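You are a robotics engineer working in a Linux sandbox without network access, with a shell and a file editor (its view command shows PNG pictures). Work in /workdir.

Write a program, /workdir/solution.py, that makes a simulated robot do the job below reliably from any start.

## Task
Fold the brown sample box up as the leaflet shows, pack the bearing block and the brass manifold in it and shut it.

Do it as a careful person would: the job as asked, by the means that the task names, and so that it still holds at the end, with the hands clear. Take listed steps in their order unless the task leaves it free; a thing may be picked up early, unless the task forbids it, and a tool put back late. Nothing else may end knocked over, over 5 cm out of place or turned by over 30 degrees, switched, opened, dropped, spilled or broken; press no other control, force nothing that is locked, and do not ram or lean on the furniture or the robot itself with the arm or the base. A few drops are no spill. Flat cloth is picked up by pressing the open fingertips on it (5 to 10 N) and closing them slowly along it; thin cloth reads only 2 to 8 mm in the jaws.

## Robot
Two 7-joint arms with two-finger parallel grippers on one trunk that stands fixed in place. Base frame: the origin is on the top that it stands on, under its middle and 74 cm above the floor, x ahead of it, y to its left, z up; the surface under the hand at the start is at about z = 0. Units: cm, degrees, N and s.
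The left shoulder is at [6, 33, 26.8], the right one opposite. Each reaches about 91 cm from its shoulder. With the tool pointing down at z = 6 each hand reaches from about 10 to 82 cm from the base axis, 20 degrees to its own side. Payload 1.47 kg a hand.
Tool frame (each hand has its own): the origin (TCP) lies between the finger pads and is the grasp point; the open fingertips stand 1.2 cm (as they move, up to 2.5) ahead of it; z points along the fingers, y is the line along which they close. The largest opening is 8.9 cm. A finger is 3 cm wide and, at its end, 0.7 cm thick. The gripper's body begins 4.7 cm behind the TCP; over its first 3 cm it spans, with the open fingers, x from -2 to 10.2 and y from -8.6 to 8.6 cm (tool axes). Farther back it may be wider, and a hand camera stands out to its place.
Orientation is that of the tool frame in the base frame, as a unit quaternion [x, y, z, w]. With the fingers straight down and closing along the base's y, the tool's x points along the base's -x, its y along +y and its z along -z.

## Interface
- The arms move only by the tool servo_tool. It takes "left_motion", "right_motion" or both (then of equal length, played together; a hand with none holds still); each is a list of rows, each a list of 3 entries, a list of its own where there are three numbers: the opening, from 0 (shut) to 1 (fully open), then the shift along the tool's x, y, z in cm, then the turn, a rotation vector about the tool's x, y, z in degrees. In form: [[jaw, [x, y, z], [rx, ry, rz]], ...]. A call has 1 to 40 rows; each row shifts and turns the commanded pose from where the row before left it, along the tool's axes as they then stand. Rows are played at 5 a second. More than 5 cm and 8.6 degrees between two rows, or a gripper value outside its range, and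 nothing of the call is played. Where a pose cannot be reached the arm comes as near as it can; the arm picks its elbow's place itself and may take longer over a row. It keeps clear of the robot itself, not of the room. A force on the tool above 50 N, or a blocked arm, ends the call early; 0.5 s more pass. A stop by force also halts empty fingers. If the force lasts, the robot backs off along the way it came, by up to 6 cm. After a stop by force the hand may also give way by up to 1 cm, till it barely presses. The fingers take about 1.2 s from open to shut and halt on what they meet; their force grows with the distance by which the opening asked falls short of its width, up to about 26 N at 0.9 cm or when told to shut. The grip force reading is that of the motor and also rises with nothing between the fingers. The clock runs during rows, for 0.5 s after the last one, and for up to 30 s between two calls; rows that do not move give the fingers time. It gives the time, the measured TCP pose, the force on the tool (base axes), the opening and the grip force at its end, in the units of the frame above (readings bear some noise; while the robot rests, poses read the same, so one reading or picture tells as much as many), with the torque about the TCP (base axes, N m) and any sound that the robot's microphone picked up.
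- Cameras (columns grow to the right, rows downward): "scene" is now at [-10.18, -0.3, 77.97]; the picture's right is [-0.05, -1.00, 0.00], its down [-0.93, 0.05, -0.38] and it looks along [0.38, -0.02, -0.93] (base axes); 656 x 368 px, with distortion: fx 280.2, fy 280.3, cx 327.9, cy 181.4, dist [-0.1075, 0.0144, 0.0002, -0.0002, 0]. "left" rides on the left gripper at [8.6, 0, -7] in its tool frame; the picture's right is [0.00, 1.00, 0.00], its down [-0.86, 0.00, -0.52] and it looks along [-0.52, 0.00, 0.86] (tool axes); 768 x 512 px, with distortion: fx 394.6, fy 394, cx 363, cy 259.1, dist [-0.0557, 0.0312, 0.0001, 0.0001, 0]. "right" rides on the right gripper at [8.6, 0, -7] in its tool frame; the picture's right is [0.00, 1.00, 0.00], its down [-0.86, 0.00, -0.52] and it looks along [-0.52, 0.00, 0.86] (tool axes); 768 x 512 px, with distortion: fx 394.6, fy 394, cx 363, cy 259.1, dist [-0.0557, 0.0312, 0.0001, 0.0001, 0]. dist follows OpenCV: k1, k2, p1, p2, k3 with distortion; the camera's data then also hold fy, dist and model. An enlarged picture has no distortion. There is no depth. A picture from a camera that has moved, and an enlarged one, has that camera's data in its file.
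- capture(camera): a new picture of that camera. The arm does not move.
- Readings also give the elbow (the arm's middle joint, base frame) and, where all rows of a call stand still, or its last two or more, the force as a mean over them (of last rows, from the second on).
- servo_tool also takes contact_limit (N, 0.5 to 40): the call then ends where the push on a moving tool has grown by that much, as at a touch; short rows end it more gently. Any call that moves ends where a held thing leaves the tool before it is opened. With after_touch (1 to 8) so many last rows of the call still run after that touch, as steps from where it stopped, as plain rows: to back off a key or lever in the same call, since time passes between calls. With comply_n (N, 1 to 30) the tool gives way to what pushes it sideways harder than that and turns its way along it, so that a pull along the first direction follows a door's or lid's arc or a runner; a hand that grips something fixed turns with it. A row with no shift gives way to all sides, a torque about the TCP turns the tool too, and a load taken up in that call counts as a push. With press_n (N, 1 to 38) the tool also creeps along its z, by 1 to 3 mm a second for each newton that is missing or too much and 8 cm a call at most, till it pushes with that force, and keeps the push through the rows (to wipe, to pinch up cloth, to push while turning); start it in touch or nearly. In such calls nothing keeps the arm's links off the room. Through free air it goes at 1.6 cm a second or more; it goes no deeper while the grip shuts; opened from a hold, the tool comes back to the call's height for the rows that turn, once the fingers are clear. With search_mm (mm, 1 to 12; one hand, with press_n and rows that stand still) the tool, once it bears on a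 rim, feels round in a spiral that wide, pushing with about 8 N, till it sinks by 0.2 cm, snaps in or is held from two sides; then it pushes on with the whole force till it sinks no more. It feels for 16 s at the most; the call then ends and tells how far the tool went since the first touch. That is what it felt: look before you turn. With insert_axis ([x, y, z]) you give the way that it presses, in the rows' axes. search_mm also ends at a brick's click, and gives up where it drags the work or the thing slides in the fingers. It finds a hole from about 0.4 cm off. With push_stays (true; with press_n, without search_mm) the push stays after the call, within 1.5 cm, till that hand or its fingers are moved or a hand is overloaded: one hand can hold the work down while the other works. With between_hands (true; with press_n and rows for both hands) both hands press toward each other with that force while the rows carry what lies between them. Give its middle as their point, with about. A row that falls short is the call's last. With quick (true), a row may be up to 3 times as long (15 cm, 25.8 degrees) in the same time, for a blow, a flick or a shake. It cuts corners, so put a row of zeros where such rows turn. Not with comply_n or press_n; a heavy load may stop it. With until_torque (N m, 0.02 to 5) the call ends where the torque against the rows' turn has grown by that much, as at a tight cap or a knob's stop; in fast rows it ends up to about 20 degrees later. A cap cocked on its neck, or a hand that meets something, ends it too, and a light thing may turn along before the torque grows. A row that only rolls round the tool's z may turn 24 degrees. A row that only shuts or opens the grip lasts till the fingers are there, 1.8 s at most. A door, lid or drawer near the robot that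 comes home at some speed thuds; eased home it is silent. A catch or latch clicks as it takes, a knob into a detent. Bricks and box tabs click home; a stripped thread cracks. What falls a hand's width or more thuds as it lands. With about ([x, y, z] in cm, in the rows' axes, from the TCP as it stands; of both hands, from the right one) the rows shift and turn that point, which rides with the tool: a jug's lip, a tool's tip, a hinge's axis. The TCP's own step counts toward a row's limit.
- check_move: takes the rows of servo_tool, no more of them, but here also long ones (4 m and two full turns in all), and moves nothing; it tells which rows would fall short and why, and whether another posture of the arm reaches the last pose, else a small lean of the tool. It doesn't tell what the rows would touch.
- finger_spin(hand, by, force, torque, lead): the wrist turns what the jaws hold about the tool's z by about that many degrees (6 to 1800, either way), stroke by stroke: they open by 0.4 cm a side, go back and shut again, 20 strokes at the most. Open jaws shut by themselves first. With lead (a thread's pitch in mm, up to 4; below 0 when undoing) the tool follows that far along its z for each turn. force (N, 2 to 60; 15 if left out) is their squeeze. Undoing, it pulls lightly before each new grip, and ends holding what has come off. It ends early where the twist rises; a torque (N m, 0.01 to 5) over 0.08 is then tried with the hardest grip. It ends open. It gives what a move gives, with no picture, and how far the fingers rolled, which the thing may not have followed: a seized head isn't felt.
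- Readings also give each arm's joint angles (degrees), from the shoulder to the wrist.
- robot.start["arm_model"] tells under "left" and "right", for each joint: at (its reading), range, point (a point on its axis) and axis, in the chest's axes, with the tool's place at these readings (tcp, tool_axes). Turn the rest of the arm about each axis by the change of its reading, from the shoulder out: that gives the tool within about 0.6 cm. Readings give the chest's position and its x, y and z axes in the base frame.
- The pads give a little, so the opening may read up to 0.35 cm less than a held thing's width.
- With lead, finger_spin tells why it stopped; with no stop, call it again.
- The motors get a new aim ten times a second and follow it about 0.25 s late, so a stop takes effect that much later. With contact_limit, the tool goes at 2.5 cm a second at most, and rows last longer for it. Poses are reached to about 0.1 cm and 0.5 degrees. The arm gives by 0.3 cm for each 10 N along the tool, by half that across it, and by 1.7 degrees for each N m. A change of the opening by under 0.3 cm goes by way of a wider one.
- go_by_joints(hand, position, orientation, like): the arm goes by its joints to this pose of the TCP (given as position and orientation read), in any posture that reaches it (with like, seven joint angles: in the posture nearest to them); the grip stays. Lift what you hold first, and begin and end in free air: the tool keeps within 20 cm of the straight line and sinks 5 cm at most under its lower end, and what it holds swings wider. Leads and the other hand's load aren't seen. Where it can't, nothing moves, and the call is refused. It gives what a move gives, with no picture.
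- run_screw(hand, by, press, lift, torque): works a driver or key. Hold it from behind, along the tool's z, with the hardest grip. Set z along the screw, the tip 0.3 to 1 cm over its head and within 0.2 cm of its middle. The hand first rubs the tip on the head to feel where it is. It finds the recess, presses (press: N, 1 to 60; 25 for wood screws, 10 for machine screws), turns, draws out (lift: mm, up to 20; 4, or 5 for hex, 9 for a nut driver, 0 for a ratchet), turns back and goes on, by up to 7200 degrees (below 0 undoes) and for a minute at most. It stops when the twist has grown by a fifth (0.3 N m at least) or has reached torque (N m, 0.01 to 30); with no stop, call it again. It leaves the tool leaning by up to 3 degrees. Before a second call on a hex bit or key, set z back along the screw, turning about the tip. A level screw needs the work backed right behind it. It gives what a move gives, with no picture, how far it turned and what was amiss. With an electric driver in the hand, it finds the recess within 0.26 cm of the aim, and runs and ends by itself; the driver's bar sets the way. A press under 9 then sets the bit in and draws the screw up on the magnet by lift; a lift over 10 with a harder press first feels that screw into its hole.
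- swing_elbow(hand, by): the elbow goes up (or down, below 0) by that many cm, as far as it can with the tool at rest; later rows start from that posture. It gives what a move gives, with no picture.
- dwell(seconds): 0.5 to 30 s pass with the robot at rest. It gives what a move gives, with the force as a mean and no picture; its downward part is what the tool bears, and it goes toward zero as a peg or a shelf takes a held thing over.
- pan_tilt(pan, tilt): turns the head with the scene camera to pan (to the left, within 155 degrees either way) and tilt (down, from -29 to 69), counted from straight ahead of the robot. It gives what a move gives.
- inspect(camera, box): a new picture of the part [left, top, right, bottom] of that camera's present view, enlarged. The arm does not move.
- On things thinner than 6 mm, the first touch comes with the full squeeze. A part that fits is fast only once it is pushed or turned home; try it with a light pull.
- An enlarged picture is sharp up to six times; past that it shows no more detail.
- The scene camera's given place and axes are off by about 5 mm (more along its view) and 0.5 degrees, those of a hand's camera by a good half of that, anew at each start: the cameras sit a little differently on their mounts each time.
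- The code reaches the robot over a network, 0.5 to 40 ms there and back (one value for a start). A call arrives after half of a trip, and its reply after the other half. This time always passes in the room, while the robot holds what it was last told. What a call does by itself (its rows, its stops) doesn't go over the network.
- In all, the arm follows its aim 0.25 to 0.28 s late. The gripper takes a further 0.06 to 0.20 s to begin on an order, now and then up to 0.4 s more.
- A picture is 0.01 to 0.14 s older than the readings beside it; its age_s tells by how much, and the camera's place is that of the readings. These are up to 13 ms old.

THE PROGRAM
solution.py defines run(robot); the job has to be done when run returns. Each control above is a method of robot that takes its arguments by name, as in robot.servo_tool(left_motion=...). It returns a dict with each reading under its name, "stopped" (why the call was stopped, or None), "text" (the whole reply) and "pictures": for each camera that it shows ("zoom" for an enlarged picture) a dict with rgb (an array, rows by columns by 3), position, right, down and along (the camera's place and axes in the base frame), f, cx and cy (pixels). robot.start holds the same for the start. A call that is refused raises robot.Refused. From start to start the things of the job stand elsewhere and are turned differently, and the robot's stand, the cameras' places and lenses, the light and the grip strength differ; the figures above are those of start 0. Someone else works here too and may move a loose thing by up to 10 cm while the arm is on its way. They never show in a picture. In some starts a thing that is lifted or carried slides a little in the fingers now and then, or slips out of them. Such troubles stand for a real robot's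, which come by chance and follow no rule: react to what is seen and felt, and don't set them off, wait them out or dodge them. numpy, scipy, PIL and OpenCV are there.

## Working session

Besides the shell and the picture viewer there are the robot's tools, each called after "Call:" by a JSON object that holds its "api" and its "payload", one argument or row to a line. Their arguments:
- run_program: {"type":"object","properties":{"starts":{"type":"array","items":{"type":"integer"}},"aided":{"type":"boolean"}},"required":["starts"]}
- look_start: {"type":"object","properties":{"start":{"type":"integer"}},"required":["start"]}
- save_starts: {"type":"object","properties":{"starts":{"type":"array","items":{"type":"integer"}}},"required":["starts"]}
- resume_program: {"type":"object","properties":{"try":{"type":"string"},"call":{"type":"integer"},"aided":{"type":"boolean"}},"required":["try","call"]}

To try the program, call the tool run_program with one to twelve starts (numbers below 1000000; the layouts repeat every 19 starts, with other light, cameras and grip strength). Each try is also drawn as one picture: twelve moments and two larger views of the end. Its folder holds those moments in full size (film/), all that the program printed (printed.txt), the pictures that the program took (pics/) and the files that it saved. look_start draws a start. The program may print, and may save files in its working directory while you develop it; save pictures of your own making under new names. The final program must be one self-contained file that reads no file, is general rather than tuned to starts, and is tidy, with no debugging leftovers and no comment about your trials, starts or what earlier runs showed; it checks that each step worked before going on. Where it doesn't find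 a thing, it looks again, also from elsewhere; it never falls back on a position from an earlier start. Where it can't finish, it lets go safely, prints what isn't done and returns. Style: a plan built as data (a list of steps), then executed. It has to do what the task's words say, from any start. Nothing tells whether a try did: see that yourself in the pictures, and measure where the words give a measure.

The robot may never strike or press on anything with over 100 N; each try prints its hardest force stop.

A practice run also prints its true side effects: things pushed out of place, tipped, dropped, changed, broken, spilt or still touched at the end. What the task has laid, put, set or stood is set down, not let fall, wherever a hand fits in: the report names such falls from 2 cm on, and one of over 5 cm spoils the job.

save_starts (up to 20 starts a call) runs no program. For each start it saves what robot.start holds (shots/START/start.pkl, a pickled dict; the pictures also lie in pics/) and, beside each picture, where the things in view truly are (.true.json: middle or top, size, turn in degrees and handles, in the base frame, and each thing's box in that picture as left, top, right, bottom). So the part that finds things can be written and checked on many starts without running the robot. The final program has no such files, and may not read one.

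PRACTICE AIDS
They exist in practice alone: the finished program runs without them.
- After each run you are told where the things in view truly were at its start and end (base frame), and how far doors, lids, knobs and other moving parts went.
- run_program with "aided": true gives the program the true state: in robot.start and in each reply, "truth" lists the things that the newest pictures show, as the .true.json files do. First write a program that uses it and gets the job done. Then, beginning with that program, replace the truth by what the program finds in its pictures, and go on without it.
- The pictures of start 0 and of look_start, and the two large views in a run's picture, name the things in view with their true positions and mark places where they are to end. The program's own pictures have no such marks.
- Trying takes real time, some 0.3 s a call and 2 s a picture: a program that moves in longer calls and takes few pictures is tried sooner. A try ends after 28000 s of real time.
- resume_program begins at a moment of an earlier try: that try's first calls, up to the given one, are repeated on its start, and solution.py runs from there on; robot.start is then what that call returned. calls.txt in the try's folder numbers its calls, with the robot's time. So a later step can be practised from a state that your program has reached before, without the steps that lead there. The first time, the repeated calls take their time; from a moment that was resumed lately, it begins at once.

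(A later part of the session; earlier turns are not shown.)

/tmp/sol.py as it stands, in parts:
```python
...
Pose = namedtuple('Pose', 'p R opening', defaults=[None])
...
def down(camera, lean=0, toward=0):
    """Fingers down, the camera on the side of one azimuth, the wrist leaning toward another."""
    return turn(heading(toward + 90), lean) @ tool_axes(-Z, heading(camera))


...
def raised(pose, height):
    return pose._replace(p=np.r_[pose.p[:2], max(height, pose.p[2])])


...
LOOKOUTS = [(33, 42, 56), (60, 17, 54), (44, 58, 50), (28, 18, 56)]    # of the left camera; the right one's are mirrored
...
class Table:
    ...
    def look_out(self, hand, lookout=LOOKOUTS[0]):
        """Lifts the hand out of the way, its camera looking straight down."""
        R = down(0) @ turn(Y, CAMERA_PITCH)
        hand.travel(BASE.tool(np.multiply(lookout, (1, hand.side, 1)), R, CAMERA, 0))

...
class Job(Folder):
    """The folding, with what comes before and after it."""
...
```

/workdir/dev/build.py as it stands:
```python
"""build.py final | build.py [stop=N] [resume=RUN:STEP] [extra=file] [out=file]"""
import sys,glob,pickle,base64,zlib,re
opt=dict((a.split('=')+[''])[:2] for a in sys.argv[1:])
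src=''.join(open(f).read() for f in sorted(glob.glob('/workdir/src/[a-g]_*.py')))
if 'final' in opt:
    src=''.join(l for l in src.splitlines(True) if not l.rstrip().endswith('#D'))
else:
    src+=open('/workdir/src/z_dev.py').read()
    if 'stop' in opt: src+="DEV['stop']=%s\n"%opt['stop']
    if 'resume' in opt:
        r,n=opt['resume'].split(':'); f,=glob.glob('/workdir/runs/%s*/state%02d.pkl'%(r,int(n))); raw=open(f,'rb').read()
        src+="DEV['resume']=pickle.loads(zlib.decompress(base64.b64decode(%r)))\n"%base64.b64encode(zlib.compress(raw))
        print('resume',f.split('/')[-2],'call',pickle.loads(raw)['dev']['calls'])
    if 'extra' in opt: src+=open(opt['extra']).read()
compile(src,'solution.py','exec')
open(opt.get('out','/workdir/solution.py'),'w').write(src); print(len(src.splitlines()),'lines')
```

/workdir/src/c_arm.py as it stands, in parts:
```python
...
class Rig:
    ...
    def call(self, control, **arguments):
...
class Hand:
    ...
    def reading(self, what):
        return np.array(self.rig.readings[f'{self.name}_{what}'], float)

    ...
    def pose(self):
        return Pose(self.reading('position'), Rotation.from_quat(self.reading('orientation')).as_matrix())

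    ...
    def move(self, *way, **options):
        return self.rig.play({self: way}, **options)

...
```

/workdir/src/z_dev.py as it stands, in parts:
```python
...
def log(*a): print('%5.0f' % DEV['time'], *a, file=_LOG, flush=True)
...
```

Call:
{"api": "run_program", "payload": {
  "starts": [13,1,6,10],
  "aided": true
}}

```text
start 13: the program ran to its end; ended at 125 s after 81 calls; force stops 3, the hardest at 50 N; side effects: none; picture: runs/056_start13/film.png
truly, at the start (base frame, cm): brown sample box middle [15.6, -2.5, 0.2], turned 7.0 degrees; bearing block middle [56.1, -35.2, 0.9], turned -60.0 degrees; brown sample box inside top [15.6, -2.4, 0.3], turned 7.0 degrees; brass manifold middle [26.1, 29.0, 0.9], turned -147.0 degrees; leaflet middle [44.9, 3.0, 13.3], turned -92.0 degrees; brown sample box right back ear middle [25.6, 9.5, 0.2], turned to 0.0 degrees (shut 90.0, open 0.0); stapler arm middle [39.5, -30.9, 4.1], turned to -0.0 degrees (shut 0.0, open 9.0); brown sample box right side middle [26.9, -1.1, 0.2], turned to -0.0 degrees (shut 90.0, open 0.0); brown sample box right front ear middle [28.2, -11.8, 0.2], turned to -0.0 degrees (shut 90.0, open 0.0); brown sample box right lid wing middle [23.1, 20.2, 0.2], turned to 0.0 degrees (shut 90.0, open 0.0); stapler middle [39.5, -31.0, 1.6], turned 77.0 degrees; brown sample box back wall middle [14.2, 8.3, 0.2], turned to -0.0 degrees (shut 90.0, open 0.0); brown sample box inner wall middle [17.7, -19.5, 0.2], turned to -0.0 degrees (shut 90.0, open 0.0); brown sample box wall top middle [17.3, -16.5, 0.2], turned to -0.0 degrees (shut 90.0, open 0.0); brown sample box front wall middle [16.9, -13.4, 0.2], turned to -0.0 degrees (shut 90.0, open 0.0);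 brown sample box lid middle [12.9, 18.6, 0.2], turned to 0.0 degrees (shut 90.0, open 0.0)
truly, at the end (base frame, cm): brown sample box middle [17.4, -2.6, 0.2], turned 9.0 degrees; brown sample box inside top [17.4, -2.4, 0.3], turned 9.0 degrees; brass manifold middle [34.2, 42.0, 0.9], turned -147.0 degrees; brown sample box back wall middle [15.8, 8.2, 0.2], turned to 0.0 degrees (shut 90.0, open 0.0); brown sample box front wall middle [19.1, -13.4, 0.2], turned to -0.0 degrees (shut 90.0, open 0.0); brown sample box wall top middle [19.5, -16.4, 0.2], turned to 0.8 degrees (shut 90.0, open 0.0); brown sample box inner wall middle [20.0, -19.4, 0.2], turned to -0.0 degrees (shut 90.0, open 0.0); brown sample box lid middle [14.2, 18.5, 0.2], turned to -0.0 degrees (shut 90.0, open 0.0); brown sample box right front ear middle [30.3, -11.5, 0.2], turned to 0.0 degrees (shut 90.0, open 0.0); brown sample box right back ear middle [27.1, 9.8, 0.2], turned to 0.2 degrees (shut 90.0, open 0.0); brown sample box left back ear middle [4.6, 6.4, 0.2], turned to 0.2 degrees (shut 90.0, open 0.0); brown sample box left front ear middle [7.8, -14.9, 0.2], turned to 0.0 degrees (shut 90.0, open 0.0); brown sample box right lid wing middle [24.4, 20.4, 0.2], turned to 0.1 degrees (shut 90.0, open 0.0); brown sample box left lid wing middle [4.0, 17.3, 0.2], turned to 0.1 degrees (shut 90.0, open 0.0); brown sample box right side middle [28.7, -0.8, 0.2], turned to 0.1 degrees (shut 90.0, open 0.0); brown sample box left side middle [6.2, -4.3, 0.2], turned to 0.1 degrees (shut 90.0, open 0.0)
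truly, parts that move: brown sample box right back ear turns from 90 (shut) to 0 (open) degrees: 0 at the start, 0 to 0.2 on the way, 0.2 at the end; stapler arm turns from 0 (shut) to 9 (open) degrees: -0 at the start, -0 to -0 on the way, -0 at the end; brown sample box right side turns from 90 (shut) to 0 (open) degrees: -0 at the start, -0 to 0.1 on the way, 0.1 at the end; brown sample box right front ear turns from 90 (shut) to 0 (open) degrees: -0 at the start, -0 to -0 on the way, 0 at the end; brown sample box right lid wing turns from 90 (shut) to 0 (open) degrees: 0 at the start, 0 to 0.1 on the way, 0.1 at the end; brown sample box back wall turns from 90 (shut) to 0 (open) degrees: -0 at the start, -0 to -0 on the way, 0 at the end; brown sample box inner wall turns from 90 (shut) to 0 (open) degrees: -0 at the start, -0 to -0 on the way, -0 at the end; brown sample box wall top turns from 90 (shut) to 0 (open) degrees: -0 at the start, -0 to 0.8 on the way, 0.8 at the end
Trying to lay the blank out: stopped in row 3 (left hand): the force on the tool passed its limit at 50 N (the readings are from after the stop); the commanded pose is now the measured one.
Trying to lay the blank out: stopped in row 3 (left hand): the force on the tool passed its limit at 50 N (the readings are from after the stop); the commanded pose is now the measured one.
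Trying to lay the blank out: stopped in row 7 (left hand): the force on the tool passed its limit at 50 N (the readings are from after the stop); the commanded pose is now the measured one.
Not done: lay the blank out; fold up the near side wall; fold up the far side wall; fold in the far back ear; fold in the far front ear; straighten the far side wall; fold in the near front ear; fold in the near back ear; straighten the near side wall; fold up the front wall; roll the inner wall over the ears; click the tabs home; fold the back wall; fold the far wing; fold the near wing; fold the flap; set the box on its bottom; pack the bearing block; pack the manifold; shut the box; push the box aside; put back what was moved; take the hands away.

start 1: the program ran to its end; ended at 118 s after 76 calls; force stops 3, the hardest at 50 N; side effects: none; picture: runs/056_start1/film.png
truly, at the start (base frame, cm): brown sample box middle [-0.3, -16.4, 0.2], turned -9.0 degrees; bearing block middle [50.4, -42.5, 0.9], turned -180.0 degrees; brown sample box inside top [-0.3, -16.2, 0.3], turned -9.0 degrees; brass manifold middle [28.7, 32.1, 0.9], turned -148.0 degrees; stapler arm middle [34.5, -35.9, 4.1], turned to -0.0 degrees (shut 0.0, open 9.0); leaflet middle [33.0, -0.2, 13.3], turned -94.0 degrees; stapler middle [34.5, -36.0, 1.6], turned 77.0 degrees
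truly, at the end (base frame, cm): brown sample box middle [12.6, -9.4, 0.2], turned -9.0 degrees; brown sample box inside top [12.7, -9.3, 0.3], turned -9.0 degrees; brown sample box lid middle [16.1, 11.6, 0.2], turned to -0.0 degrees (shut 90.0, open 0.0); brown sample box left lid wing middle [6.0, 13.6, 0.2], turned to 0.3 degrees (shut 90.0, open 0.0); brown sample box lid flap middle [17.7, 21.4, 0.2], turned to 0.2 degrees (shut 90.0, open 0.0); brown sample box back wall middle [14.4, 1.3, 0.2], turned to 0.0 degrees (shut 90.0, open 0.0); brown sample box right lid wing middle [26.3, 10.2, 0.2], turned to 0.2 degrees (shut 90.0, open 0.0); brown sample box front wall middle [10.9, -20.2, 0.2], turned to 0.1 degrees (shut 90.0, open 0.0); brown sample box right side middle [23.9, -11.3, 0.2], turned to 0.2 degrees (shut 90.0, open 0.0); brown sample box left side middle [1.4, -7.6, 0.2], turned to 0.3 degrees (shut 90.0, open 0.0); brown sample box wall top middle [10.3, -23.3, 0.2], turned to -0.0 degrees (shut 90.0, open 0.0); brown sample box left back ear middle [3.1, 3.0, 0.2], turned to 0.1 degrees (shut 90.0, open 0.0); brown sample box right back ear middle [25.6, -0.7, 0.2], turned to 0.3 degrees (shut 90.0, open 0.0); brown sample box left front ear middle [-0.4, -18.2, 0.2], turned to 0.3 degrees (shut 90.0, open 0.0); brown sample box right front ear middle [22.1, -21.9, 0.2], turned to 0.1 degrees (shut 90.0, open 0.0); brown sample box inner wall middle [9.9, -26.3, 0.2], turned to -0.0 degrees (shut 90.0, open 0.0)
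truly, parts that move: stapler arm turns from 0 (shut) to 9 (open) degrees: -0 at the start, -0 to -0 on the way, -0 at the end; brown sample box right lid wing turns from 90 (shut) to 0 (open) degrees: 0 at the start, 0 to 0.2 on the way, 0.2 at the end; brown sample box lid flap turns from 90 (shut) to 0 (open) degrees: 0 at the start, 0 to 0.2 on the way, 0.2 at the end; brown sample box lid turns from 90 (shut) to 0 (open) degrees: 0 at the start, -0.1 to 0 on the way, -0 at the end; brown sample box right back ear turns from 90 (shut) to 0 (open) degrees: 0 at the start, 0 to 0.3 on the way, 0.3 at the end; brown sample box back wall turns from 90 (shut) to 0 (open) degrees: -0 at the start, -0 to 0.1 on the way, 0 at the end; brown sample box left lid wing turns from 90 (shut) to 0 (open) degrees: 0 at the start, 0 to 0.3 on the way, 0.3 at the end; brown sample box right side turns from 90 (shut) to 0 (open) degrees: -0 at the start, -0 to 0.2 on the way, 0.2 at the end
Trying to lay the blank out: stopped in row 8 (right hand): the force on the tool passed its limit at 50 N (the readings are from after the stop); the commanded pose is now the measured one.
Trying to lay the blank out: stopped in row 2 (right hand): the force on the tool passed its limit at 50 N (the readings are from after the stop); the commanded pose is now the measured one.
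Trying to lay the blank out: stopped in row 7 (right hand): the force on the tool passed its limit at 50 N (the readings are from after the stop); the commanded pose is now the measured one.
Not done: lay the blank out; fold up the near side wall; fold up the far side wall; fold in the far back ear; fold in the far front ear; straighten the far side wall; fold in the near front ear; fold in the near back ear; straighten the near side wall; fold up the front wall; roll the inner wall over the ears; click the tabs home; fold the back wall; fold the far wing; fold the near wing; fold the flap; set the box on its bottom; pack the bearing block; pack the manifold; shut the box; push the box aside; put back what was moved; take the hands away.

start 6: the program ran to its end; ended at 38 s after 26 calls; force stops 0; side effects: none; picture: runs/056_start6/film.png
truly, at the start (base frame, cm): brown sample box middle [24.7, 29.7, 0.2], turned -36.0 degrees; bearing block middle [36.7, -20.9, 0.9], turned 55.0 degrees; brown sample box inside top [24.8, 29.8, 0.3], turned -36.0 degrees; brass manifold middle [58.8, 42.0, 0.9], turned -41.0 degrees; leaflet middle [46.1, 9.1, 13.3], turned -133.0 degrees; brown sample box right front ear middle [27.8, 14.3, 0.2], turned to -0.0 degrees (shut 90.0, open 0.0); brown sample box right side middle [34.0, 23.0, 0.2], turned to -0.0 degrees (shut 90.0, open 0.0); brown sample box lid middle [37.1, 47.0, 0.2], turned to 0.0 degrees (shut 90.0, open 0.0); brown sample box lid flap middle [42.9, 55.1, 0.2], turned to 0.0 degrees (shut 90.0, open 0.0); brown sample box left lid wing middle [28.9, 53.3, 0.2], turned to 0.0 degrees (shut 90.0, open 0.0); brown sample box right lid wing middle [45.7, 41.3, 0.2], turned to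 0.0 degrees (shut 90.0, open 0.0); brown sample box back wall middle [31.1, 38.6, 0.2], turned to -0.0 degrees (shut 90.0, open 0.0); stapler arm middle [20.3, -14.4, 4.1], turned to -0.0 degrees (shut 0.0, open 9.0); brown sample box front wall middle [18.4, 20.8, 0.2], turned to -0.0 degrees (shut 90.0, open 0.0); brown sample box wall top middle [16.6, 18.3, 0.2], turned to -0.0 degrees (shut 90.0, open 0.0); brown sample box right back ear middle [40.3, 31.8, 0.2], turned to 0.0 degrees (shut 90.0, open 0.0)
truly, at the end (base frame, cm): brown sample box middle [24.7, 29.7, 0.2], turned -36.0 degrees; bearing block middle [36.7, -20.9, 0.9], turned 55.0 degrees; brown sample box inside top [24.8, 29.8, 0.3], turned -36.0 degrees; brass manifold middle [58.8, 42.0, 0.9], turned -41.0 degrees; stapler arm middle [20.3, -14.4, 4.1], turned to -0.0 degrees (shut 0.0, open 9.0); stapler middle [20.2, -14.5, 1.6], turned 32.0 degrees; leaflet middle [46.1, 9.1, 13.3], turned -133.0 degrees; brown sample box right front ear middle [27.8, 14.3, 0.2], turned to -0.0 degrees (shut 90.0, open 0.0); brown sample box inner wall middle [14.8, 15.8, 0.2], turned to -0.0 degrees (shut 90.0, open 0.0); brown sample box wall top middle [16.6, 18.3, 0.2], turned to -0.0 degrees (shut 90.0, open 0.0); brown sample box front wall middle [18.4, 20.8, 0.2], turned to -0.0 degrees (shut 90.0, open 0.0); brown sample box right side middle [34.0, 23.0, 0.2], turned to -0.0 degrees (shut 90.0, open 0.0)
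truly, parts that move: brown sample box right front ear turns from 90 (shut) to 0 (open) degrees: -0 at the start, -0 to -0 on the way, -0 at the end; brown sample box right side turns from 90 (shut) to 0 (open) degrees: -0 at the start, -0 to -0 on the way, -0 at the end; brown sample box lid turns from 90 (shut) to 0 (open) degrees: 0 at the start, 0 to 0 on the way, 0 at the end; brown sample box lid flap turns from 90 (shut) to 0 (open) degrees: 0 at the start, 0 to 0 on the way, 0 at the end; brown sample box left lid wing turns from 90 (shut) to 0 (open) degrees: 0 at the start, 0 to 0 on the way, 0 at the end; brown sample box right lid wing turns from 90 (shut) to 0 (open) degrees: 0 at the start, 0 to 0 on the way, 0 at the end; brown sample box back wall turns from 90 (shut) to 0 (open) degrees: -0 at the start, -0 to -0 on the way, -0 at the end; stapler arm turns from 0 (shut) to 9 (open) degrees: -0 at the start, -0 to -0 on the way, -0 at the end
Trying to move the leaflet away: a pose was out of reach.
Trying to move the leaflet away: a pose was out of reach.
Trying to move the leaflet away: a pose was out of reach.
Trying to let go: a pose was out of reach.
Trying to let go: a pose was out of reach.
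Trying to let go: a pose was out of reach.
Not done: move the leaflet away; clear the work area; lay the blank out; fold up the near side wall; fold up the far side wall; fold in the far back ear; fold in the far front ear; straighten the far side wall; fold in the near front ear; fold in the near back ear; straighten the near side wall; fold up the front wall; roll the inner wall over the ears; click the tabs home; fold the back wall; fold the far wing; fold the near wing; fold the flap; set the box on its bottom; pack the bearing block; pack the manifold; shut the box; push the box aside; put back what was moved; take the hands away.

start 10: the program ran to its end; ended at 168 s after 100 calls; force stops 3, the hardest at 50 N; side effects: none; picture: runs/056_start10/film.png
truly, at the start (base frame, cm): brown sample box middle [15.3, -13.6, 0.2], turned 2.0 degrees; brown sample box inside top [15.3, -13.4, 0.3], turned 2.0 degrees; brass manifold middle [30.4, 34.0, 0.9], turned 74.0 degrees; leaflet middle [41.2, 0.6, 13.3], turned -95.0 degrees; stapler arm middle [39.5, -30.9, 4.1], turned to -0.0 degrees (shut 0.0, open 9.0); stapler middle [39.5, -31.0, 1.6], turned 77.0 degrees; brown sample box right front ear middle [27.1, -23.9, 0.2], turned to -0.0 degrees (shut 90.0, open 0.0); brown sample box right side middle [26.7, -13.1, 0.2], turned to -0.0 degrees (shut 90.0, open 0.0); brown sample box right lid wing middle [24.7, 8.5, 0.2], turned to 0.0 degrees (shut 90.0, open 0.0); brown sample box right back ear middle [26.2, -2.4, 0.2], turned to 0.0 degrees (shut 90.0, open 0.0); brown sample box front wall middle [15.7, -24.5, 0.2], turned to -0.0 degrees (shut 90.0, open 0.0); brown sample box wall top middle [15.9, -27.6, 0.2], turned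 to -0.0 degrees (shut 90.0, open 0.0); brown sample box inner wall middle [16.0, -30.6, 0.2], turned to -0.0 degrees (shut 90.0, open 0.0); brown sample box lid middle [14.4, 7.7, 0.2], turned to 0.0 degrees (shut 90.0, open 0.0); brown sample box lid flap middle [14.0, 17.6, 0.2], turned to 0.0 degrees (shut 90.0, open 0.0); brown sample box back wall middle [14.8, -2.7, 0.2], turned to -0.0 degrees (shut 90.0, open 0.0)
truly, at the end (base frame, cm): brown sample box middle [16.4, -13.0, 0.2], turned 1.0 degrees; brown sample box inside top [16.4, -12.8, 0.3], turned 1.0 degrees; brass manifold middle [30.1, 42.2, 0.9], turned 74.0 degrees; brown sample box lid middle [16.1, 8.4, 0.2], turned to 0.0 degrees (shut 90.0, open 0.0); brown sample box lid flap middle [15.9, 18.3, 0.2], turned to 0.1 degrees (shut 90.0, open 0.0); brown sample box back wall middle [16.3, -2.0, 0.2], turned to -0.0 degrees (shut 90.0, open 0.0); brown sample box left lid wing middle [5.8, 8.5, 0.2], turned to 0.1 degrees (shut 90.0, open 0.0); brown sample box right lid wing middle [26.4, 8.9, 0.2], turned to 0.2 degrees (shut 90.0, open 0.0); brown sample box left side middle [5.0, -13.1, 0.2], turned to 0.1 degrees (shut 90.0, open 0.0); brown sample box right side middle [27.9, -12.8, 0.2], turned to 0.2 degrees (shut 90.0, open 0.0); brown sample box front wall middle [16.6, -23.9, 0.2], turned to 0.1 degrees (shut 90.0, open 0.0); brown sample box wall top middle [16.7, -27.0, 0.2], turned to 0.0 degrees (shut 90.0, open 0.0); brown sample box left back ear middle [4.9, -2.4, 0.2], turned to 0.1 degrees (shut 90.0, open 0.0); brown sample box right back ear middle [27.7, -2.0, 0.2], turned to 0.2 degrees (shut 90.0, open 0.0); brown sample box left front ear middle [5.2, -23.9, 0.2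], turned to 0.0 degrees (shut 90.0, open 0.0); brown sample box right front ear middle [28.0, -23.5, 0.2], turned to 0.1 degrees (shut 90.0, open 0.0)
truly, parts that move: stapler arm turns from 0 (shut) to 9 (open) degrees: -0 at the start, -0 to -0 on the way, -0 at the end; brown sample box right front ear turns from 90 (shut) to 0 (open) degrees: -0 at the start, -0 to 0.1 on the way, 0.1 at the end; brown sample box right side turns from 90 (shut) to 0 (open) degrees: -0 at the start, -0 to 0.2 on the way, 0.2 at the end; brown sample box right lid wing turns from 90 (shut) to 0 (open) degrees: 0 at the start, 0 to 0.2 on the way, 0.2 at the end; brown sample box right back ear turns from 90 (shut) to 0 (open) degrees: 0 at the start, 0 to 0.2 on the way, 0.2 at the end; brown sample box front wall turns from 90 (shut) to 0 (open) degrees: -0 at the start, -0 to 0.1 on the way, 0.1 at the end; brown sample box wall top turns from 90 (shut) to 0 (open) degrees: -0 at the start, -0 to -0 on the way, 0 at the end; brown sample box inner wall turns from 90 (shut) to 0 (open) degrees: -0 at the start, -0 to -0 on the way, 0 at the end
Trying to move the leaflet away: what was held slipped from the fingers.
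Trying to lay the blank out: stopped in row 2 (right hand): the force on the tool passed its limit at 50 N (the readings are from after the stop); the commanded pose is now the measured one.
Trying to lay the blank out: stopped in row 2 (right hand): the force on the tool passed its limit at 50 N (the readings are from after the stop); the commanded pose is now the measured one.
Trying to lay the blank out: stopped in row 2 (right hand): the force on the tool passed its limit at 50 N (the readings are from after the stop); the commanded pose is now the measured one.
Not done: lay the blank out; fold up the near side wall; fold up the far side wall; fold in the far back ear; fold in the far front ear; straighten the far side wall; fold in the near front ear; fold in the near back ear; straighten the near side wall; fold up the front wall; roll the inner wall over the ears; click the tabs home; fold the back wall; fold the far wing; fold the near wing; fold the flap; set the box on its bottom; pack the bearing block; pack the manifold; shut the box; push the box aside; put back what was moved; take the hands away.
```

```bash
cd /workdir; cut -c1-200 runs/056_start13/log.txt | head -50; echo; cut -c1-330 runs/056_start6/log.txt | sed -n 6,22p; echo;  cut -c1-200 runs/056_start10/log.txt | sed -n 8,36p
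```

```text
    0 == 0 look over the table  call 0  real 0
    3    by joints right [  61.  -28.  -22.  112.  -10.   94. -140.] [-29. -62.  -4. 134.  13.  81. -30.]
   18   <5> leaflet (45.1 3.3 -1.2) err 0.16 0.34 0.8  
   18   <5> rail (65.7 38.6 0.2)   
   18   <5> box (16.1 -1.8 7.1) err 0.53 0.66 0.1  
   18   <5> stapler (39.5 -31.2 73.0)   
   18   <5> bearing block (56.2 -35.4 -60.3) err 0.08 -0.17 -0.3  
   18   <5> manifold (26.4 29.5 32.9) err 0.27 0.51 -0.1  
   18 == 1 move the leaflet away  call 13  real 29
   18    leaflet to [55.45  3.38  0.21] 45.88147596279171
   18    slide left [-2.   20.   13.14] [-0.17 -0.94 -0.3 ] [-0.47  0.34 -0.81] [55.45  3.38  0.21]
   22    >> right hand out of reach, approached as far as the arm can: row 1
   22    elbow r tip [ 57.54 -17.06  41.46] err [ 0.02 -0.05 -0.  ] F [0 0 0] w 0.0 [-29 -17  43 107   4  55  15]
   27    >> left hand out of reach, approached as far as the arm can: row 1
   27    elbow l tip [57.4  16.98 41.38] err [-0.12 -0.02 -0.08] F [0 0 0] w 0.0 [ -5 -13  24 107  -5  55  21]
   33   <7> leaflet (46.4 3.5 -1.3) err 1.55 0.47 0.7  sh 0.24
   42   <9> leaflet (56.6 3.2 -1.7) err 1.83 0.53 -0.7  sh 0.20
   48 == 2 clear the work area  call 30  real 63
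   52   <10> stapler (39.6 -31.0 76.2) err 0.14 0.04 -0.8  sh 0.96
   52    carry stapler right [ 40.   -34.    28.05] lift 7 3 z [ 0.  0. -1.]
   63    >> stopped in row 4 (right hand): the force on the tool changed by as much as was asked; the commanded pose now lies on the row's line, as far along as the tool got
   63    set r tip [ 40.   -33.97   0.25] err [0. 0. 0.] F [ 0  0 -2] w 3.81 [  2   2  -4 156   0  23 -30]
   65   <11> stapler (40.1 -34.0 28.1) err 0.06 -0.05 0.1  sh 0.97
   74   <12> manifold (26.2 28.7 32.8) err 0.11 -0.34 -0.2  sh 1.00
   74    carry manifold left [34.   42.   32.93] lift 7 3 z [-0.29 -0.19 -0.94]
   83    >> stopped in row 4 (left hand): the force on the tool changed by as much as was asked; the commanded pose now lies on the row's line, as far along as the tool got
   83    set l tip [33.41 41.51  0.87] err [0. 0. 0.] F [ 0 -1 -2] w 3.22 [  82  -21 -105  147  -21   50 -151]
   85   <13> manifold (34.4 41.7 32.5) err 0.17 -0.31 -0.5  sh 1.00
   85 == 3 lay the blank out  call 51  real 110
   85    drag [('left', (0, 11, 0), array([ 0.,  0., -1.])), ('right', (0, -12, 0), array([-0.2, -0. , -1. ]))] [26.34 -2.46  0.43]
   91    >> left hand out of reach, approached as far as the arm can: row 1
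   91    elbow l tip [33.35 41.54 15.65] err [-0.06  0.03 -0.05] F [1 0 0] w 5.68 [  21  -19  -39  138   -6   76 -160]
   95   <16> box (16.0 -2.4 7.9) err 0.42 0.06 0.9  sh 0.75
  100    >> stopped in row 3 (left hand): the force on the tool passed its limit at 50 N (the readings are from after the stop); the commanded pose is now the measured one
  100 TROUBLE stopped in row 3 (left hand): the force on the tool passed its limit at 50 N (the readings are from after the stop); the commanded pose is now the measured one
  100     l tip [ 1.11 10.82  0.29] err [0. 0. 0.] F [1 3 3] w 0.0 [ 24 -17  54 169  33  26  49]
  100     r tip [  0.8  -12.03   0.6 ] err [0. 0. 0.] F [-1  0  2] w 0.01 [ -7 -26  66 166  48  46  11]
  104    drag [('left', (0, 11, 0), array([ 0.,  0., -1.])), ('right', (0, -12, 0), array([-0.2, -0. , -1. ]))] [26.12 -2.49  0.63]
  106    >> right hand out of reach, approached as far as the arm can: row 1
  106    elbow r tip [ 19.68 -14.17  21.49] err [-0.05 -0.15 -0.12] F [0 0 0] w 0.01 [ 28 -41  14 148  15  84  32]
  109   <19> box (16.9 -2.4 8.8) err 0.42 0.17 0.8  sh 0.75
  112    >> stopped in row 3 (left hand): the force on the tool passed its limit at 50 N (the readings are from after the stop); the commanded pose is now the measured one
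  112 TROUBLE stopped in row 3 (left hand): the force on the tool passed its limit at 50 N (the readings are from after the stop); the commanded pose is now the measured one
  112     l tip [ 1.12 10.67  0.28] err [0. 0. 0.] F [0 1 3] w 0.0 [ 22 -16  54 168  33  24  49]
  112     r tip [  0.82 -12.13   0.56] err [0. 0. 0.] F [0 1 2] w 0.01 [ 29 -13  22 168  22  36  27]
  116    drag [('left', (0, 11, 0), array([ 0.,  0., -1.])), ('right', (0, -12, 0), array([ 0.,  0., -1.]))] [27.  -2.5 -0. ]
  119   <22> box (18.0 -2.5 9.5) err 0.63 0.12 0.5  sh 0.72
  121    >> stopped in row 7 (left hand): the force on the tool passed its limit at 50 N (the readings are from after the stop); the commanded pose is now the measured one
  121 TROUBLE stopped in row 7 (left hand): the force on the tool passed its limit at 50 N (the readings are from after the stop); the commanded pose is now the measured one
  121     l tip [ 0.03 11.06  0.28] err [0. 0. 0.] F [-1  2  0] w 0.0 [ 21 -16  55 168  33  26  50]

   18   <5> box (24.9 29.3 -35.0) err 0.18 -0.36 1.0  
   18   <5> stapler (20.0 -13.5 32.0)   
   18   <5> bearing block (36.8 -21.2 55.2) err 0.12 -0.33 0.2  
   18   <5> manifold (58.8 41.7 -40.6) err -0.00 -0.29 0.4  
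   18 == 1 move the leaflet away  call 15  real 29
   18    leaflet to [ 65.84   8.76 -45.01] 44.69614583611514
   18    slide right [ -2.   -20.    13.14] [-0.35  0.71 -0.61] [-0.35 -0.71 -0.61] [ 65.84   8.76 -45.01]
   23    >> left hand out of reach, approached as far as the arm can: row 1
   23    elbow l tip [57.48 16.96 40.95] err [-0.04 -0.04 -0.52] F [1 1 0] w 0.0 [-29 -17  43 108   5  54  14]
   27    >> right hand out of reach, approached as far as the arm can: row 1
   27    elbow r tip [ 57.6  -17.14  41.45] err [ 0.08 -0.14 -0.01] F [-1 -1  0] w 0.01 [-29 -17  43 107   4  55  14]
   34    >> right hand out of reach, approached as far as the arm can: row 27 (row 27: the arm would meet the robot's body; short by 0.8 cm and 0.0 degrees)
   34 TROUBLE a pose was out of reach
   34     l tip [-2.72 13.62 43.81] err [-0.07  0.01  0.34] F [0 0 1] w 0.0 [-20 -62  -6 133   7  80 -24]
   34     r tip [ 25.73 -28.38  17.6 ] err [0. 0. 0.] F [-1  0 -1] w 5.55 [ 18 -52  12 177  80  44 116]
   35    >> right hand out of reach, approached as far as the arm can: row 1 (row 1: the arm would meet the robot's body; short by 3.1 cm and 0.0 degrees)
   35 TROUBLE a pose was out of reach

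   20   <5> stapler (39.2 -30.7 74.9)   
   20   <5> bearing block (59.5 -10.4 -46.1) err 0.16 -0.13 -0.1  
   20   <5> manifold (30.1 34.3 73.9) err -0.31 0.31 -0.1  
   20 == 1 move the leaflet away  call 15  real 31
   20    leaflet to [55.2   0.76  0.27] 45.60552327228393
   20    tight 0.12 to carry the bearing block
   26    >> left hand out of reach, approached as far as the arm can: row 1
   26    elbow l tip [57.45 16.97 41.45] err [-0.07 -0.03 -0.02] F [ 0  0 -1] w 0.01 [ -3 -13  22 107  -6  55  22]
   31    >> right hand out of reach, approached as far as the arm can: row 1
   31    elbow r tip [ 57.4  -17.07  41.69] err [-0.12 -0.07  0.23] F [ 0  0 -1] w 0.01 [  6 -12  14 107  -9  56  23]
   36   <6> bearing block (59.2 -10.2 -46.1) err -0.06 0.08 -0.1  sh 1.00
   36    tight 0.34 to carry the bearing block
   36    carry bearing block right [ 58.   -34.   -46.05] lift 7 4 z [-0.24  0.25 -0.94]
   44    >> stopped in row 7 (right hand): the held thing left the tool; the commanded pose is now the measured one
   44 TROUBLE what was held slipped from the fingers
   44     l tip [17.64 54.76 43.37] err [0. 0. 0.] F [1 0 0] w 0.01 [ -4 -65 -12 134  -5  80 -12]
   44     r tip [40.92 -5.85  4.74] err [0. 0. 0.] F [ 0 -2 -1] w 0.0 [   7   31    4  101   16   60 -133]
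   46    leaflet to [55.2   0.76  0.27] 45.60552327228393
   46    tight 0.74 to carry the bearing block
   51   <7> bearing block (59.3 -10.2 -46.1) err -0.07 0.00 -0.1  sh 0.00
   51    tight 0.25 to carry the bearing block
   56   <8> bearing block (59.4 -10.2 -46.0) err -0.04 0.02 -0.0  sh 1.00
   56    tight 0.23 to carry the bearing block
   56    carry bearing block right [ 58.   -34.   -46.44] lift 7 4 z [-0.24  0.25 -0.94]
   66    >> stopped in row 4 (right hand): the force on the tool changed by as much as was asked; the commanded pose now lies on the row's line, as far along as the tool got
   66    set r tip [ 55.9  -31.26   0.77] err [0. 0. 0.] F [0 0 0] w 4.39 [  -4   33    0  104   16   58 -148]
   69   <9> bearing block (58.4 -33.9 -46.9) err 0.08 0.01 0.1  sh 1.00
   69    slide left [-2.   20.   13.14] [-0.17 -0.94 -0.3 ] [-0.47  0.34 -0.81] [55.2   0.76  0.27]
   80   <11> leaflet (41.5 1.5 -4.9) err 0.33 0.92 0.1  sh 0.23
```

```bash
cd /workdir; grep -n -A14 "def drag" dev/prim.py dev/prim2.py dev/lib1.py dev/e*.py | cut -c1-220 | head -50; cut -c1-170 runs/056_start1/log.txt | grep -v "out of reach" | sed -n 8,40p
```

```text
   20 == 1 move the leaflet away  call 11  real 31
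   20    leaflet to [50.34 -0.55 -0.13] 40.791025348462
   20    slide left [-2.   20.   13.14] [-0.17 -0.94 -0.3 ] [-0.47  0.34 -0.81] [50.34 -0.55 -0.13]
   27    elbow l tip [57.37 17.37 41.23] err [-0.14  0.36 -0.23] F [-1  0  0] w 0.0 [-32 -18  45 108   6  55  13]
   33   <7> leaflet (32.9 -0.0 -3.7) err -0.12 0.15 0.3  sh 0.35
   44   <9> leaflet (50.1 -0.6 -0.8) err -0.19 0.05 -0.8  sh 0.32
   50 == 2 clear the work area  call 26  real 67
   53   <10> manifold (28.8 32.2 32.3) err 0.06 0.14 0.3  sh 1.00
   53    carry manifold left [30.   42.   32.62] lift 7 3 z [ 0.  0. -1.]
   62    set l tip [30.05 41.72  0.09] err [ 0.05 -0.28 -0.06] F [ 0  0 -3] w 3.21 [-40 -14  24 172  16  22   2]
   64   <11> manifold (30.1 41.8 33.1) err 0.09 0.11 0.1  sh 1.00
   64 == 3 lay the blank out  call 36  real 89
   64    drag [('right', (7, 5, 0), array([-0.2, -0.1, -1. ]))] [  8.07 -12.27  -8.59]
   71   <13> box (-0.2 -16.8 -8.3) err 0.13 -0.39 0.7  sh 0.84
   77    dragged r tip [17.09 -7.67  0.54] err [-0.11 -0.09  0.5 ] F [-6 -1 14] w 0.0 [ 30  -5  33 160  21  34  47]
   79   <15> box (8.6 -12.2 -8.5) err 0.28 -0.39 0.5  sh 0.91
   79    drag [('left', (0, 25, 0), array([-0.2,  0. , -1. ])), ('right', (0, 0, 0), array([-0.2, -0.1, -1. ]))] [20.82 -5.39 -2.54]
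   84   <18> box (8.3 -11.6 -8.4) err 0.03 0.22 0.6  sh 0.97
   89    >> stopped in row 8 (right hand): the force on the tool passed its limit at 50 N (the readings are from after the stop); the commanded pose is now the measured o
   89 TROUBLE stopped in row 8 (right hand): the force on the tool passed its limit at 50 N (the readings are from after the stop); the commanded pose is now the measured
   89     l tip [ 4.3  27.88  0.58] err [0. 0. 0.] F [ 0 -1  1] w 0.01 [ 20 -22  40 172  37  40  22]
   89     r tip [5.09 3.5  0.56] err [0. 0. 0.] F [ 1 -1  1] w 0.0 [ 28 -11  42 164  30  36  44]
   94    drag [('left', (0, 25, 0), array([-0.2,  0. , -1. ])), ('right', (0, 0, 0), array([-0.2, -0.1, -1. ]))] [20.79 -5.18 -2.5 ]
   96   <21> box (12.4 -9.3 -9.0) err -0.11 0.08 -0.0  sh 0.00
   96    drag [('left', (0, 21, 0), array([ 0.,  0., -1.])), ('right', (0, 0, 0), array([ 0.,  0., -1.]))] [26.02 -2.5   0.  ]
  100   <24> box (12.4 -9.3 -9.1) err -0.07 0.09 -0.1  sh 0.59
  104    >> stopped in row 2 (right hand): the force on the tool passed its limit at 50 N (the readings are from after the stop); the commanded pose is now the measured o
  104 TROUBLE stopped in row 2 (right hand): the force on the tool passed its limit at 50 N (the readings are from after the stop); the commanded pose is now the measured
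  104     l tip [ 0.16 21.12  0.31] err [0. 0. 0.] F [ 0 -1  1] w 0.01 [ 34 -21  42 174  34  26  39]
  104     r tip [0.37 0.25 0.27] err [0. 0. 0.] F [ 0 -1  0] w 0.0 [ 36 -19  49 172  35  26  55]
  108    drag [('left', (0, 21, 0), array([ 0.,  0., -1.])), ('right', (0, 0, 0), array([ 0.,  0., -1.]))] [26.02 -2.5   0.  ]
  111   <27> box (12.6 -9.3 -9.2) err -0.04 0.09 -0.2  sh 0.59
  113    >> stopped in row 7 (right hand): the force on the tool passed its limit at 50 N (the readings are from after the stop); the commanded pose is now the measured o
```

```bash
cd /workdir; cat dev/sheet.py; cat dev/vlib.py; python - <<'E'
import cv2,numpy as np
def rd(r,k): 
    a=cv2.imread('runs/%s/p%02d.png'%(r,k)); return cv2.resize(a,(576,384),interpolation=cv2.INTER_AREA)
r='056_start13'
cv2.imwrite('v/a.png',np.vstack([np.hstack([rd(r,6),rd(r,7)]),np.hstack([rd(r,14),rd(r,15)])]))
E
```

```text
import sys,cv2,glob,os,numpy as np
d=max(glob.glob('/workdir/runs/*/'),key=os.path.getmtime)
a=sys.argv[1:]
if a and a[0].startswith('r'): d=glob.glob('/workdir/runs/%s_*/'%a[0][1:])[0]; a=a[1:]
ims=[]
for k in a:
    im=cv2.imread(d+('p%02d.png'%int(k) if k.isdigit() else k+'.png'))
    w=600 if len(a)<=4 else 450
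    im=cv2.resize(im,(w,int(w*im.shape[0]/im.shape[1])),interpolation=cv2.INTER_AREA)
    im=cv2.copyMakeBorder(im,0,max(0,w*2//3-im.shape[0]),0,0,0)[:w*2//3]
    cv2.putText(im,k,(5,22),0,0.7,(0,255,255),2); ims.append(im)
n=2 if len(a)<=4 else 3
while len(ims)%n: ims.append(ims[0]*0)
cv2.imwrite('/workdir/v/a.png',np.vstack([np.hstack(ims[i:i+n]) for i in range(0,len(ims),n)]))
import pickle,glob,time,sys,os
exec(open('/workdir/src/a_geom.py').read()+open('/workdir/src/b_vision.py').read())
np.set_printoptions(precision=2,suppress=True,linewidth=200)
def load(f,cams):
    d=pickle.load(open(f,'rb'))
    if 'rgb' not in d: d['rgb']=cv2.imread(f[:-3]+'png')[...,::-1]
    name=d.get('camera') or ('scene' if d['rgb'].shape[1]==656 else 'hand')
    T=d['truth']
    if isinstance(T,list): T={t['name'].replace('brown sample ',''):t for t in T}
    v=View(cams.setdefault(name,Camera(name)),d); v.rgb=np.ascontiguousarray(d['rgb'][...,::-1]); v.truth=T or {}
    return v
def truth(s):
    T={}
    for f in glob.glob('/workdir/shots/%d/pics/*.true.json'%(s%19)):
        import json
        T.update({t['name'].replace('brown sample ',''):t for t in json.load(open(f))['things']})
    return T
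def draw(v,things,zoom=1):
    im=cv2.resize(v.rgb,None,fx=zoom,fy=zoom)
    for t in things:
        if t.place is None: continue
        m=cv2.resize(v.silhouette(t),None,fx=zoom,fy=zoom)>0.5
        c,_=cv2.findContours(np.uint8(m),cv2.RETR_LIST,cv2.CHAIN_APPROX_NONE); cv2.drawContours(im,c,-1,(255,0,255),1)
    return im
def sheet(ims,n=2,h=380):
    ims=[cv2.resize(i,(int(h*1.5),h),interpolation=cv2.INTER_AREA) for i in ims]
    while len(ims)%n: ims.append(ims[0]*0)
    cv2.imwrite('/workdir/v/a.png',np.vstack([np.hstack(ims[i:i+n]) for i in range(0,len(ims),n)]))
def err(t,T,key,dy=0):
    if key not in T or t.place is None: return 'n/a'
    c=T[key]['centre']; return '%5.2f %5.2f %5.1f'%(t.place.x-c[0],t.place.y-c[1],wrap(t.place.yaw-T[key].get('yaw',0)-dy,t.shape.period))
```

View /workdir/v/a.png

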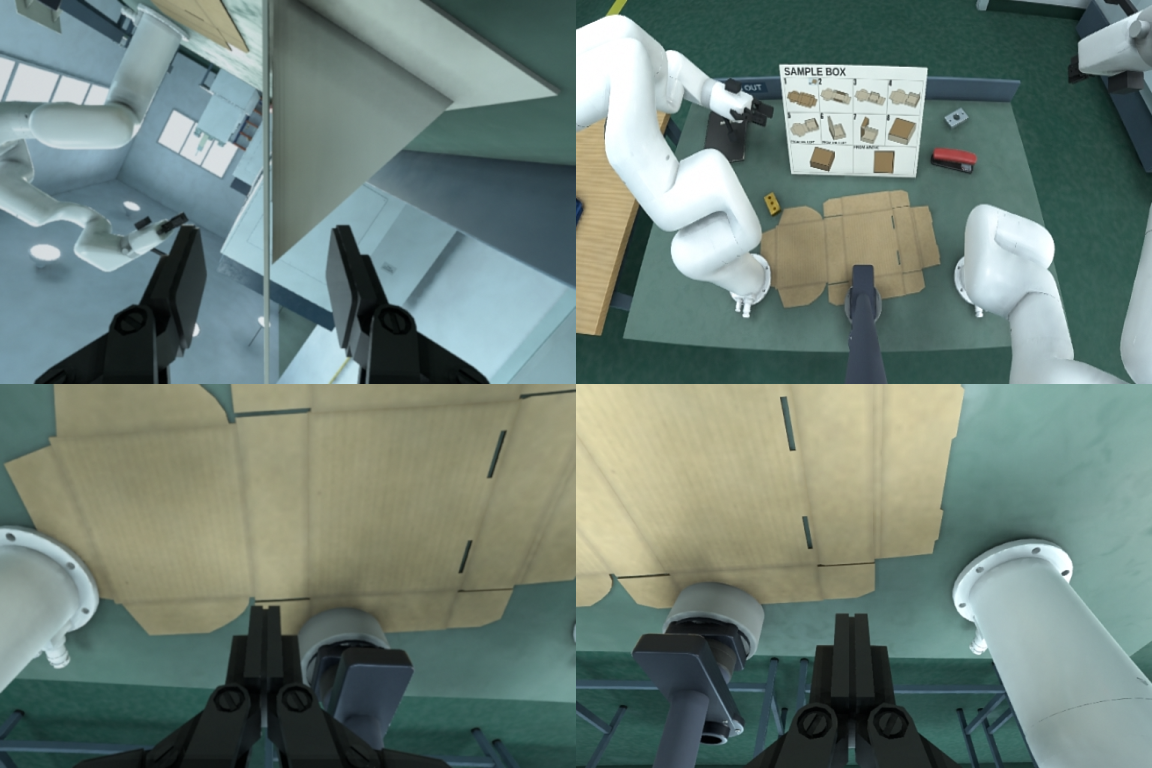

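```bash
cd /workdir; cat >> src/z_dev.py <<'E'
print = lambda *a: log('PRINT', str(a[0])[:100]) if not str(a[0]).startswith('Trying') else None
E
cat > src/x1.py <<'E'
def _run(robot):
    job=Job(robot); rig=job.rig; h=rig.left
    def e(tag): log(tag, h.pose.p-h.aim.p, np.degrees(Rotation.from_matrix(h.pose.R@h.aim.R.T).as_rotvec()), h.reading('joint angles').round())
    def d(tag): e(tag); rig.call('dwell',seconds=0.5); e('   later')
    h.move(raised(h.aim,40)._replace(opening=0)); d('up')
    h.move(Pose(np.array([30,20,40.]),down(0))); d('side')
    h.move(Pose(np.array([30,20,12.]),down(0))); d('down')
    h.move(Pose(np.array([30,20,40.]),down(0))); h.move(Pose(np.array([30,20,12.]),down(0)),rest=1); d('down rest1')
    h.move(Pose(np.array([16,8,18.]),down(0))); d('near')
    h.move(Pose(np.array([16,8,5.]),down(0))); d('near low')
    h.move(Pose(np.array([16,8,18.]),down(0))); d('near')
    job.table.look_out(h); d('lookout')
    job.table.look_out(h,LOOKOUTS[1]); d('lookout2')
    h.move(raised(h.aim,45)); rig.call('swing_elbow',hand='left',by=30); d('elbow')
    h.move(rest=2); d('rest')
    h.move(Pose(np.array([25,30,40.]),down(0))); d('side')
    h.move(Pose(np.array([25,12,10.]),down(0))); d('down')
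E
python dev/build.py extra=src/x1.py
```

```text
1708 lines
```

Call:
{"api": "run_program", "payload": {
  "starts": [13],
  "aided": true
}}

```text
start 13: the program crashed; ended at 1 s after 1 calls; force stops 0; side effects: none; picture: runs/057_start13/film.png
truly, at the start (base frame, cm): brown sample box middle [15.6, -2.5, 0.2], turned 7.0 degrees; bearing block middle [56.1, -35.2, 0.9], turned -60.0 degrees; brown sample box inside top [15.6, -2.4, 0.3], turned 7.0 degrees; brass manifold middle [26.1, 29.0, 0.9], turned -147.0 degrees; leaflet middle [44.9, 3.0, 13.3], turned -92.0 degrees; brown sample box right back ear middle [25.6, 9.5, 0.2], turned to 0.0 degrees (shut 90.0, open 0.0); stapler arm middle [39.5, -30.9, 4.1], turned to -0.0 degrees (shut 0.0, open 9.0); brown sample box right side middle [26.9, -1.1, 0.2], turned to -0.0 degrees (shut 90.0, open 0.0); brown sample box right front ear middle [28.2, -11.8, 0.2], turned to -0.0 degrees (shut 90.0, open 0.0); brown sample box right lid wing middle [23.1, 20.2, 0.2], turned to 0.0 degrees (shut 90.0, open 0.0); stapler middle [39.5, -31.0, 1.6], turned 77.0 degrees; brown sample box back wall middle [14.2, 8.3, 0.2], turned to -0.0 degrees (shut 90.0, open 0.0); brown sample box inner wall middle [17.7, -19.5, 0.2], turned to -0.0 degrees (shut 90.0, open 0.0); brown sample box wall top middle [17.3, -16.5, 0.2], turned to -0.0 degrees (shut 90.0, open 0.0); brown sample box front wall middle [16.9, -13.4, 0.2], turned to -0.0 degrees (shut 90.0, open 0.0); brown sample box lid middle [12.9, 18.6, 0.2], turned to 0.0 degrees (shut 90.0, open 0.0)
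truly, at the end (base frame, cm): brown sample box middle [15.6, -2.5, 0.2], turned 7.0 degrees; bearing block middle [56.1, -35.2, 0.9], turned -60.0 degrees; brown sample box inside top [15.6, -2.4, 0.3], turned 7.0 degrees; brass manifold middle [26.1, 29.0, 0.9], turned -147.0 degrees; leaflet middle [44.9, 3.0, 13.3], turned -92.0 degrees; stapler arm middle [39.5, -30.9, 4.1], turned to -0.0 degrees (shut 0.0, open 9.0); brown sample box right front ear middle [28.2, -11.8, 0.2], turned to -0.0 degrees (shut 90.0, open 0.0); stapler middle [39.5, -31.0, 1.6], turned 77.0 degrees; brown sample box right side middle [26.9, -1.1, 0.2], turned to -0.0 degrees (shut 90.0, open 0.0); brown sample box inner wall middle [17.7, -19.5, 0.2], turned to -0.0 degrees (shut 90.0, open 0.0); brown sample box wall top middle [17.3, -16.5, 0.2], turned to -0.0 degrees (shut 90.0, open 0.0); brown sample box front wall middle [16.9, -13.4, 0.2], turned to -0.0 degrees (shut 90.0, open 0.0); brown sample box right back ear middle [25.6, 9.5, 0.2], turned to 0.0 degrees (shut 90.0, open 0.0); brown sample box right lid wing middle [23.1, 20.2, 0.2], turned to 0.0 degrees (shut 90.0, open 0.0)
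truly, parts that move: brown sample box right back ear turns from 90 (shut) to 0 (open) degrees: 0 at the start, 0 to 0 on the way, 0 at the end; stapler arm turns from 0 (shut) to 9 (open) degrees: -0 at the start, -0 to -0 on the way, -0 at the end; brown sample box right side turns from 90 (shut) to 0 (open) degrees: -0 at the start, -0 to -0 on the way, -0 at the end; brown sample box right front ear turns from 90 (shut) to 0 (open) degrees: -0 at the start, -0 to -0 on the way, -0 at the end; brown sample box right lid wing turns from 90 (shut) to 0 (open) degrees: 0 at the start, 0 to 0 on the way, 0 at the end; brown sample box back wall turns from 90 (shut) to 0 (open) degrees: -0 at the start, -0 to -0 on the way, -0 at the end; brown sample box inner wall turns from 90 (shut) to 0 (open) degrees: -0 at the start, -0 to -0 on the way, -0 at the end; brown sample box wall top turns from 90 (shut) to 0 (open) degrees: -0 at the start, -0 to -0 on the way, -0 at the end
Traceback (most recent call last):
  File "solution.py", line 1688, in run
    try: _run(Counting(robot))
         ~~~~^^^^^^^^^^^^^^^^^
  File "solution.py", line 1696, in _run
    h.move(raised(h.aim,40)._replace(opening=0)); d('up')
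                                                  ~^^^^^^
  File "solution.py", line 1695, in d
    def d(tag): e(tag); rig.call('dwell',seconds=0.5); e('   later')
                ~^^^^^
  File "solution.py", line 1694, in e
    def e(tag): log(tag, h.pose.p-h.aim.p, np.degrees(Rotation.from_matrix(h.pose.R@h.aim.R.T).as_rotvec()), h.reading('joint angles').round())
                ~~~^^^^^^^^^^^^^^^^^^^^^^^^^^^^^^^^^^^^^^^^^^^^^^^^^^^^^^^^^^^^^^^^^^^^^^^^^^^^^^^^^^^^^^^^^^^^^^^^^^^^^^^^^^^^^^^^^^^^^^^^^^^^
  File "solution.py", line 1637, in log
    def log(*a): print('%5.0f' % DEV['time'], *a, file=_LOG, flush=True)
                 ~~~~~^^^^^^^^^^^^^^^^^^^^^^^^^^^^^^^^^^^^^^^^^^^^^^^^^^
TypeError: <lambda>() got an unexpected keyword argument 'file'

During handling of the above exception, another exception occurred:

Traceback (most recent call last):
  File "solution.py", line 1689, in run
    except Exception: log(traceback.format_exc()); raise
                      ~~~^^^^^^^^^^^^^^^^^^^^^^^^
  File "solution.py", line 1637, in log
    def log(*a): print('%5.0f' % DEV['time'], *a, file=_LOG, flush=True)
                 ~~~~~^^^^^^^^^^^^^^^^^^^^^^^^^^^^^^^^^^^^^^^^^^^^^^^^^^
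TypeError: <lambda>() got an unexpected keyword argument 'file'
```

```bash
cd /workdir; cut -c1-150 runs/057*/log.txt
```

```text
(no output)
```

```bash
cd /workdir; sed -i "s/^def log(\*a): print(/_print = print\ndef log(*a): _print(/" src/z_dev.py; sed -i "s/^print = lambda.*/if 'dry' not in __import__('os').getcwd(): print = lambda *a: log('PRINT', str(a[0])[:100]) if not str(a[0]).startswith('Trying') else None/" src/z_dev.py; python dev/build.py extra=src/x1.py
```

```text
1709 lines
```

Call:
{"api": "run_program", "payload": {
  "starts": [1],
  "aided": true
}}

```text
start 1: the program crashed; ended at 6 s after 3 calls; force stops 0; side effects: none; picture: runs/058_start1/film.png
truly, at the start (base frame, cm): brown sample box middle [-0.3, -16.4, 0.2], turned -9.0 degrees; bearing block middle [50.4, -42.5, 0.9], turned -180.0 degrees; brown sample box inside top [-0.3, -16.2, 0.3], turned -9.0 degrees; brass manifold middle [28.7, 32.1, 0.9], turned -148.0 degrees; stapler arm middle [34.5, -35.9, 4.1], turned to -0.0 degrees (shut 0.0, open 9.0); leaflet middle [33.0, -0.2, 13.3], turned -94.0 degrees; stapler middle [34.5, -36.0, 1.6], turned 77.0 degrees
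truly, at the end (base frame, cm): brown sample box middle [-0.3, -16.4, 0.2], turned -9.0 degrees; bearing block middle [50.4, -42.5, 0.9], turned -180.0 degrees; brown sample box inside top [-0.3, -16.2, 0.3], turned -9.0 degrees; brass manifold middle [28.7, 32.1, 0.9], turned -148.0 degrees; stapler arm middle [34.5, -35.9, 4.1], turned to -0.0 degrees (shut 0.0, open 9.0); stapler middle [34.5, -36.0, 1.6], turned 77.0 degrees; leaflet middle [33.0, -0.2, 13.3], turned -94.0 degrees
truly, parts that move: stapler arm turns from 0 (shut) to 9 (open) degrees: -0 at the start, -0 to -0 on the way, -0 at the end
Traceback (most recent call last):
  File "solution.py", line 1689, in run
    try: _run(Counting(robot))
         ~~~~^^^^^^^^^^^^^^^^^
  File "solution.py", line 1698, in _run
    h.move(Pose(np.array([30,20,40.]),down(0))); d('side')
    ~~~~~~^^^^^^^^^^^^^^^^^^^^^^^^^^^^^^^^^^^^^
  File "solution.py", line 611, in move
    return self.rig.play({self: way}, **options)
           ~~~~~~~~~~~~~^^^^^^^^^^^^^^^^^^^^^^^^
  File "solution.py", line 554, in play
    raise Trouble('a pose was out of reach')
<run_path>.Trouble: a pose was out of reach
```

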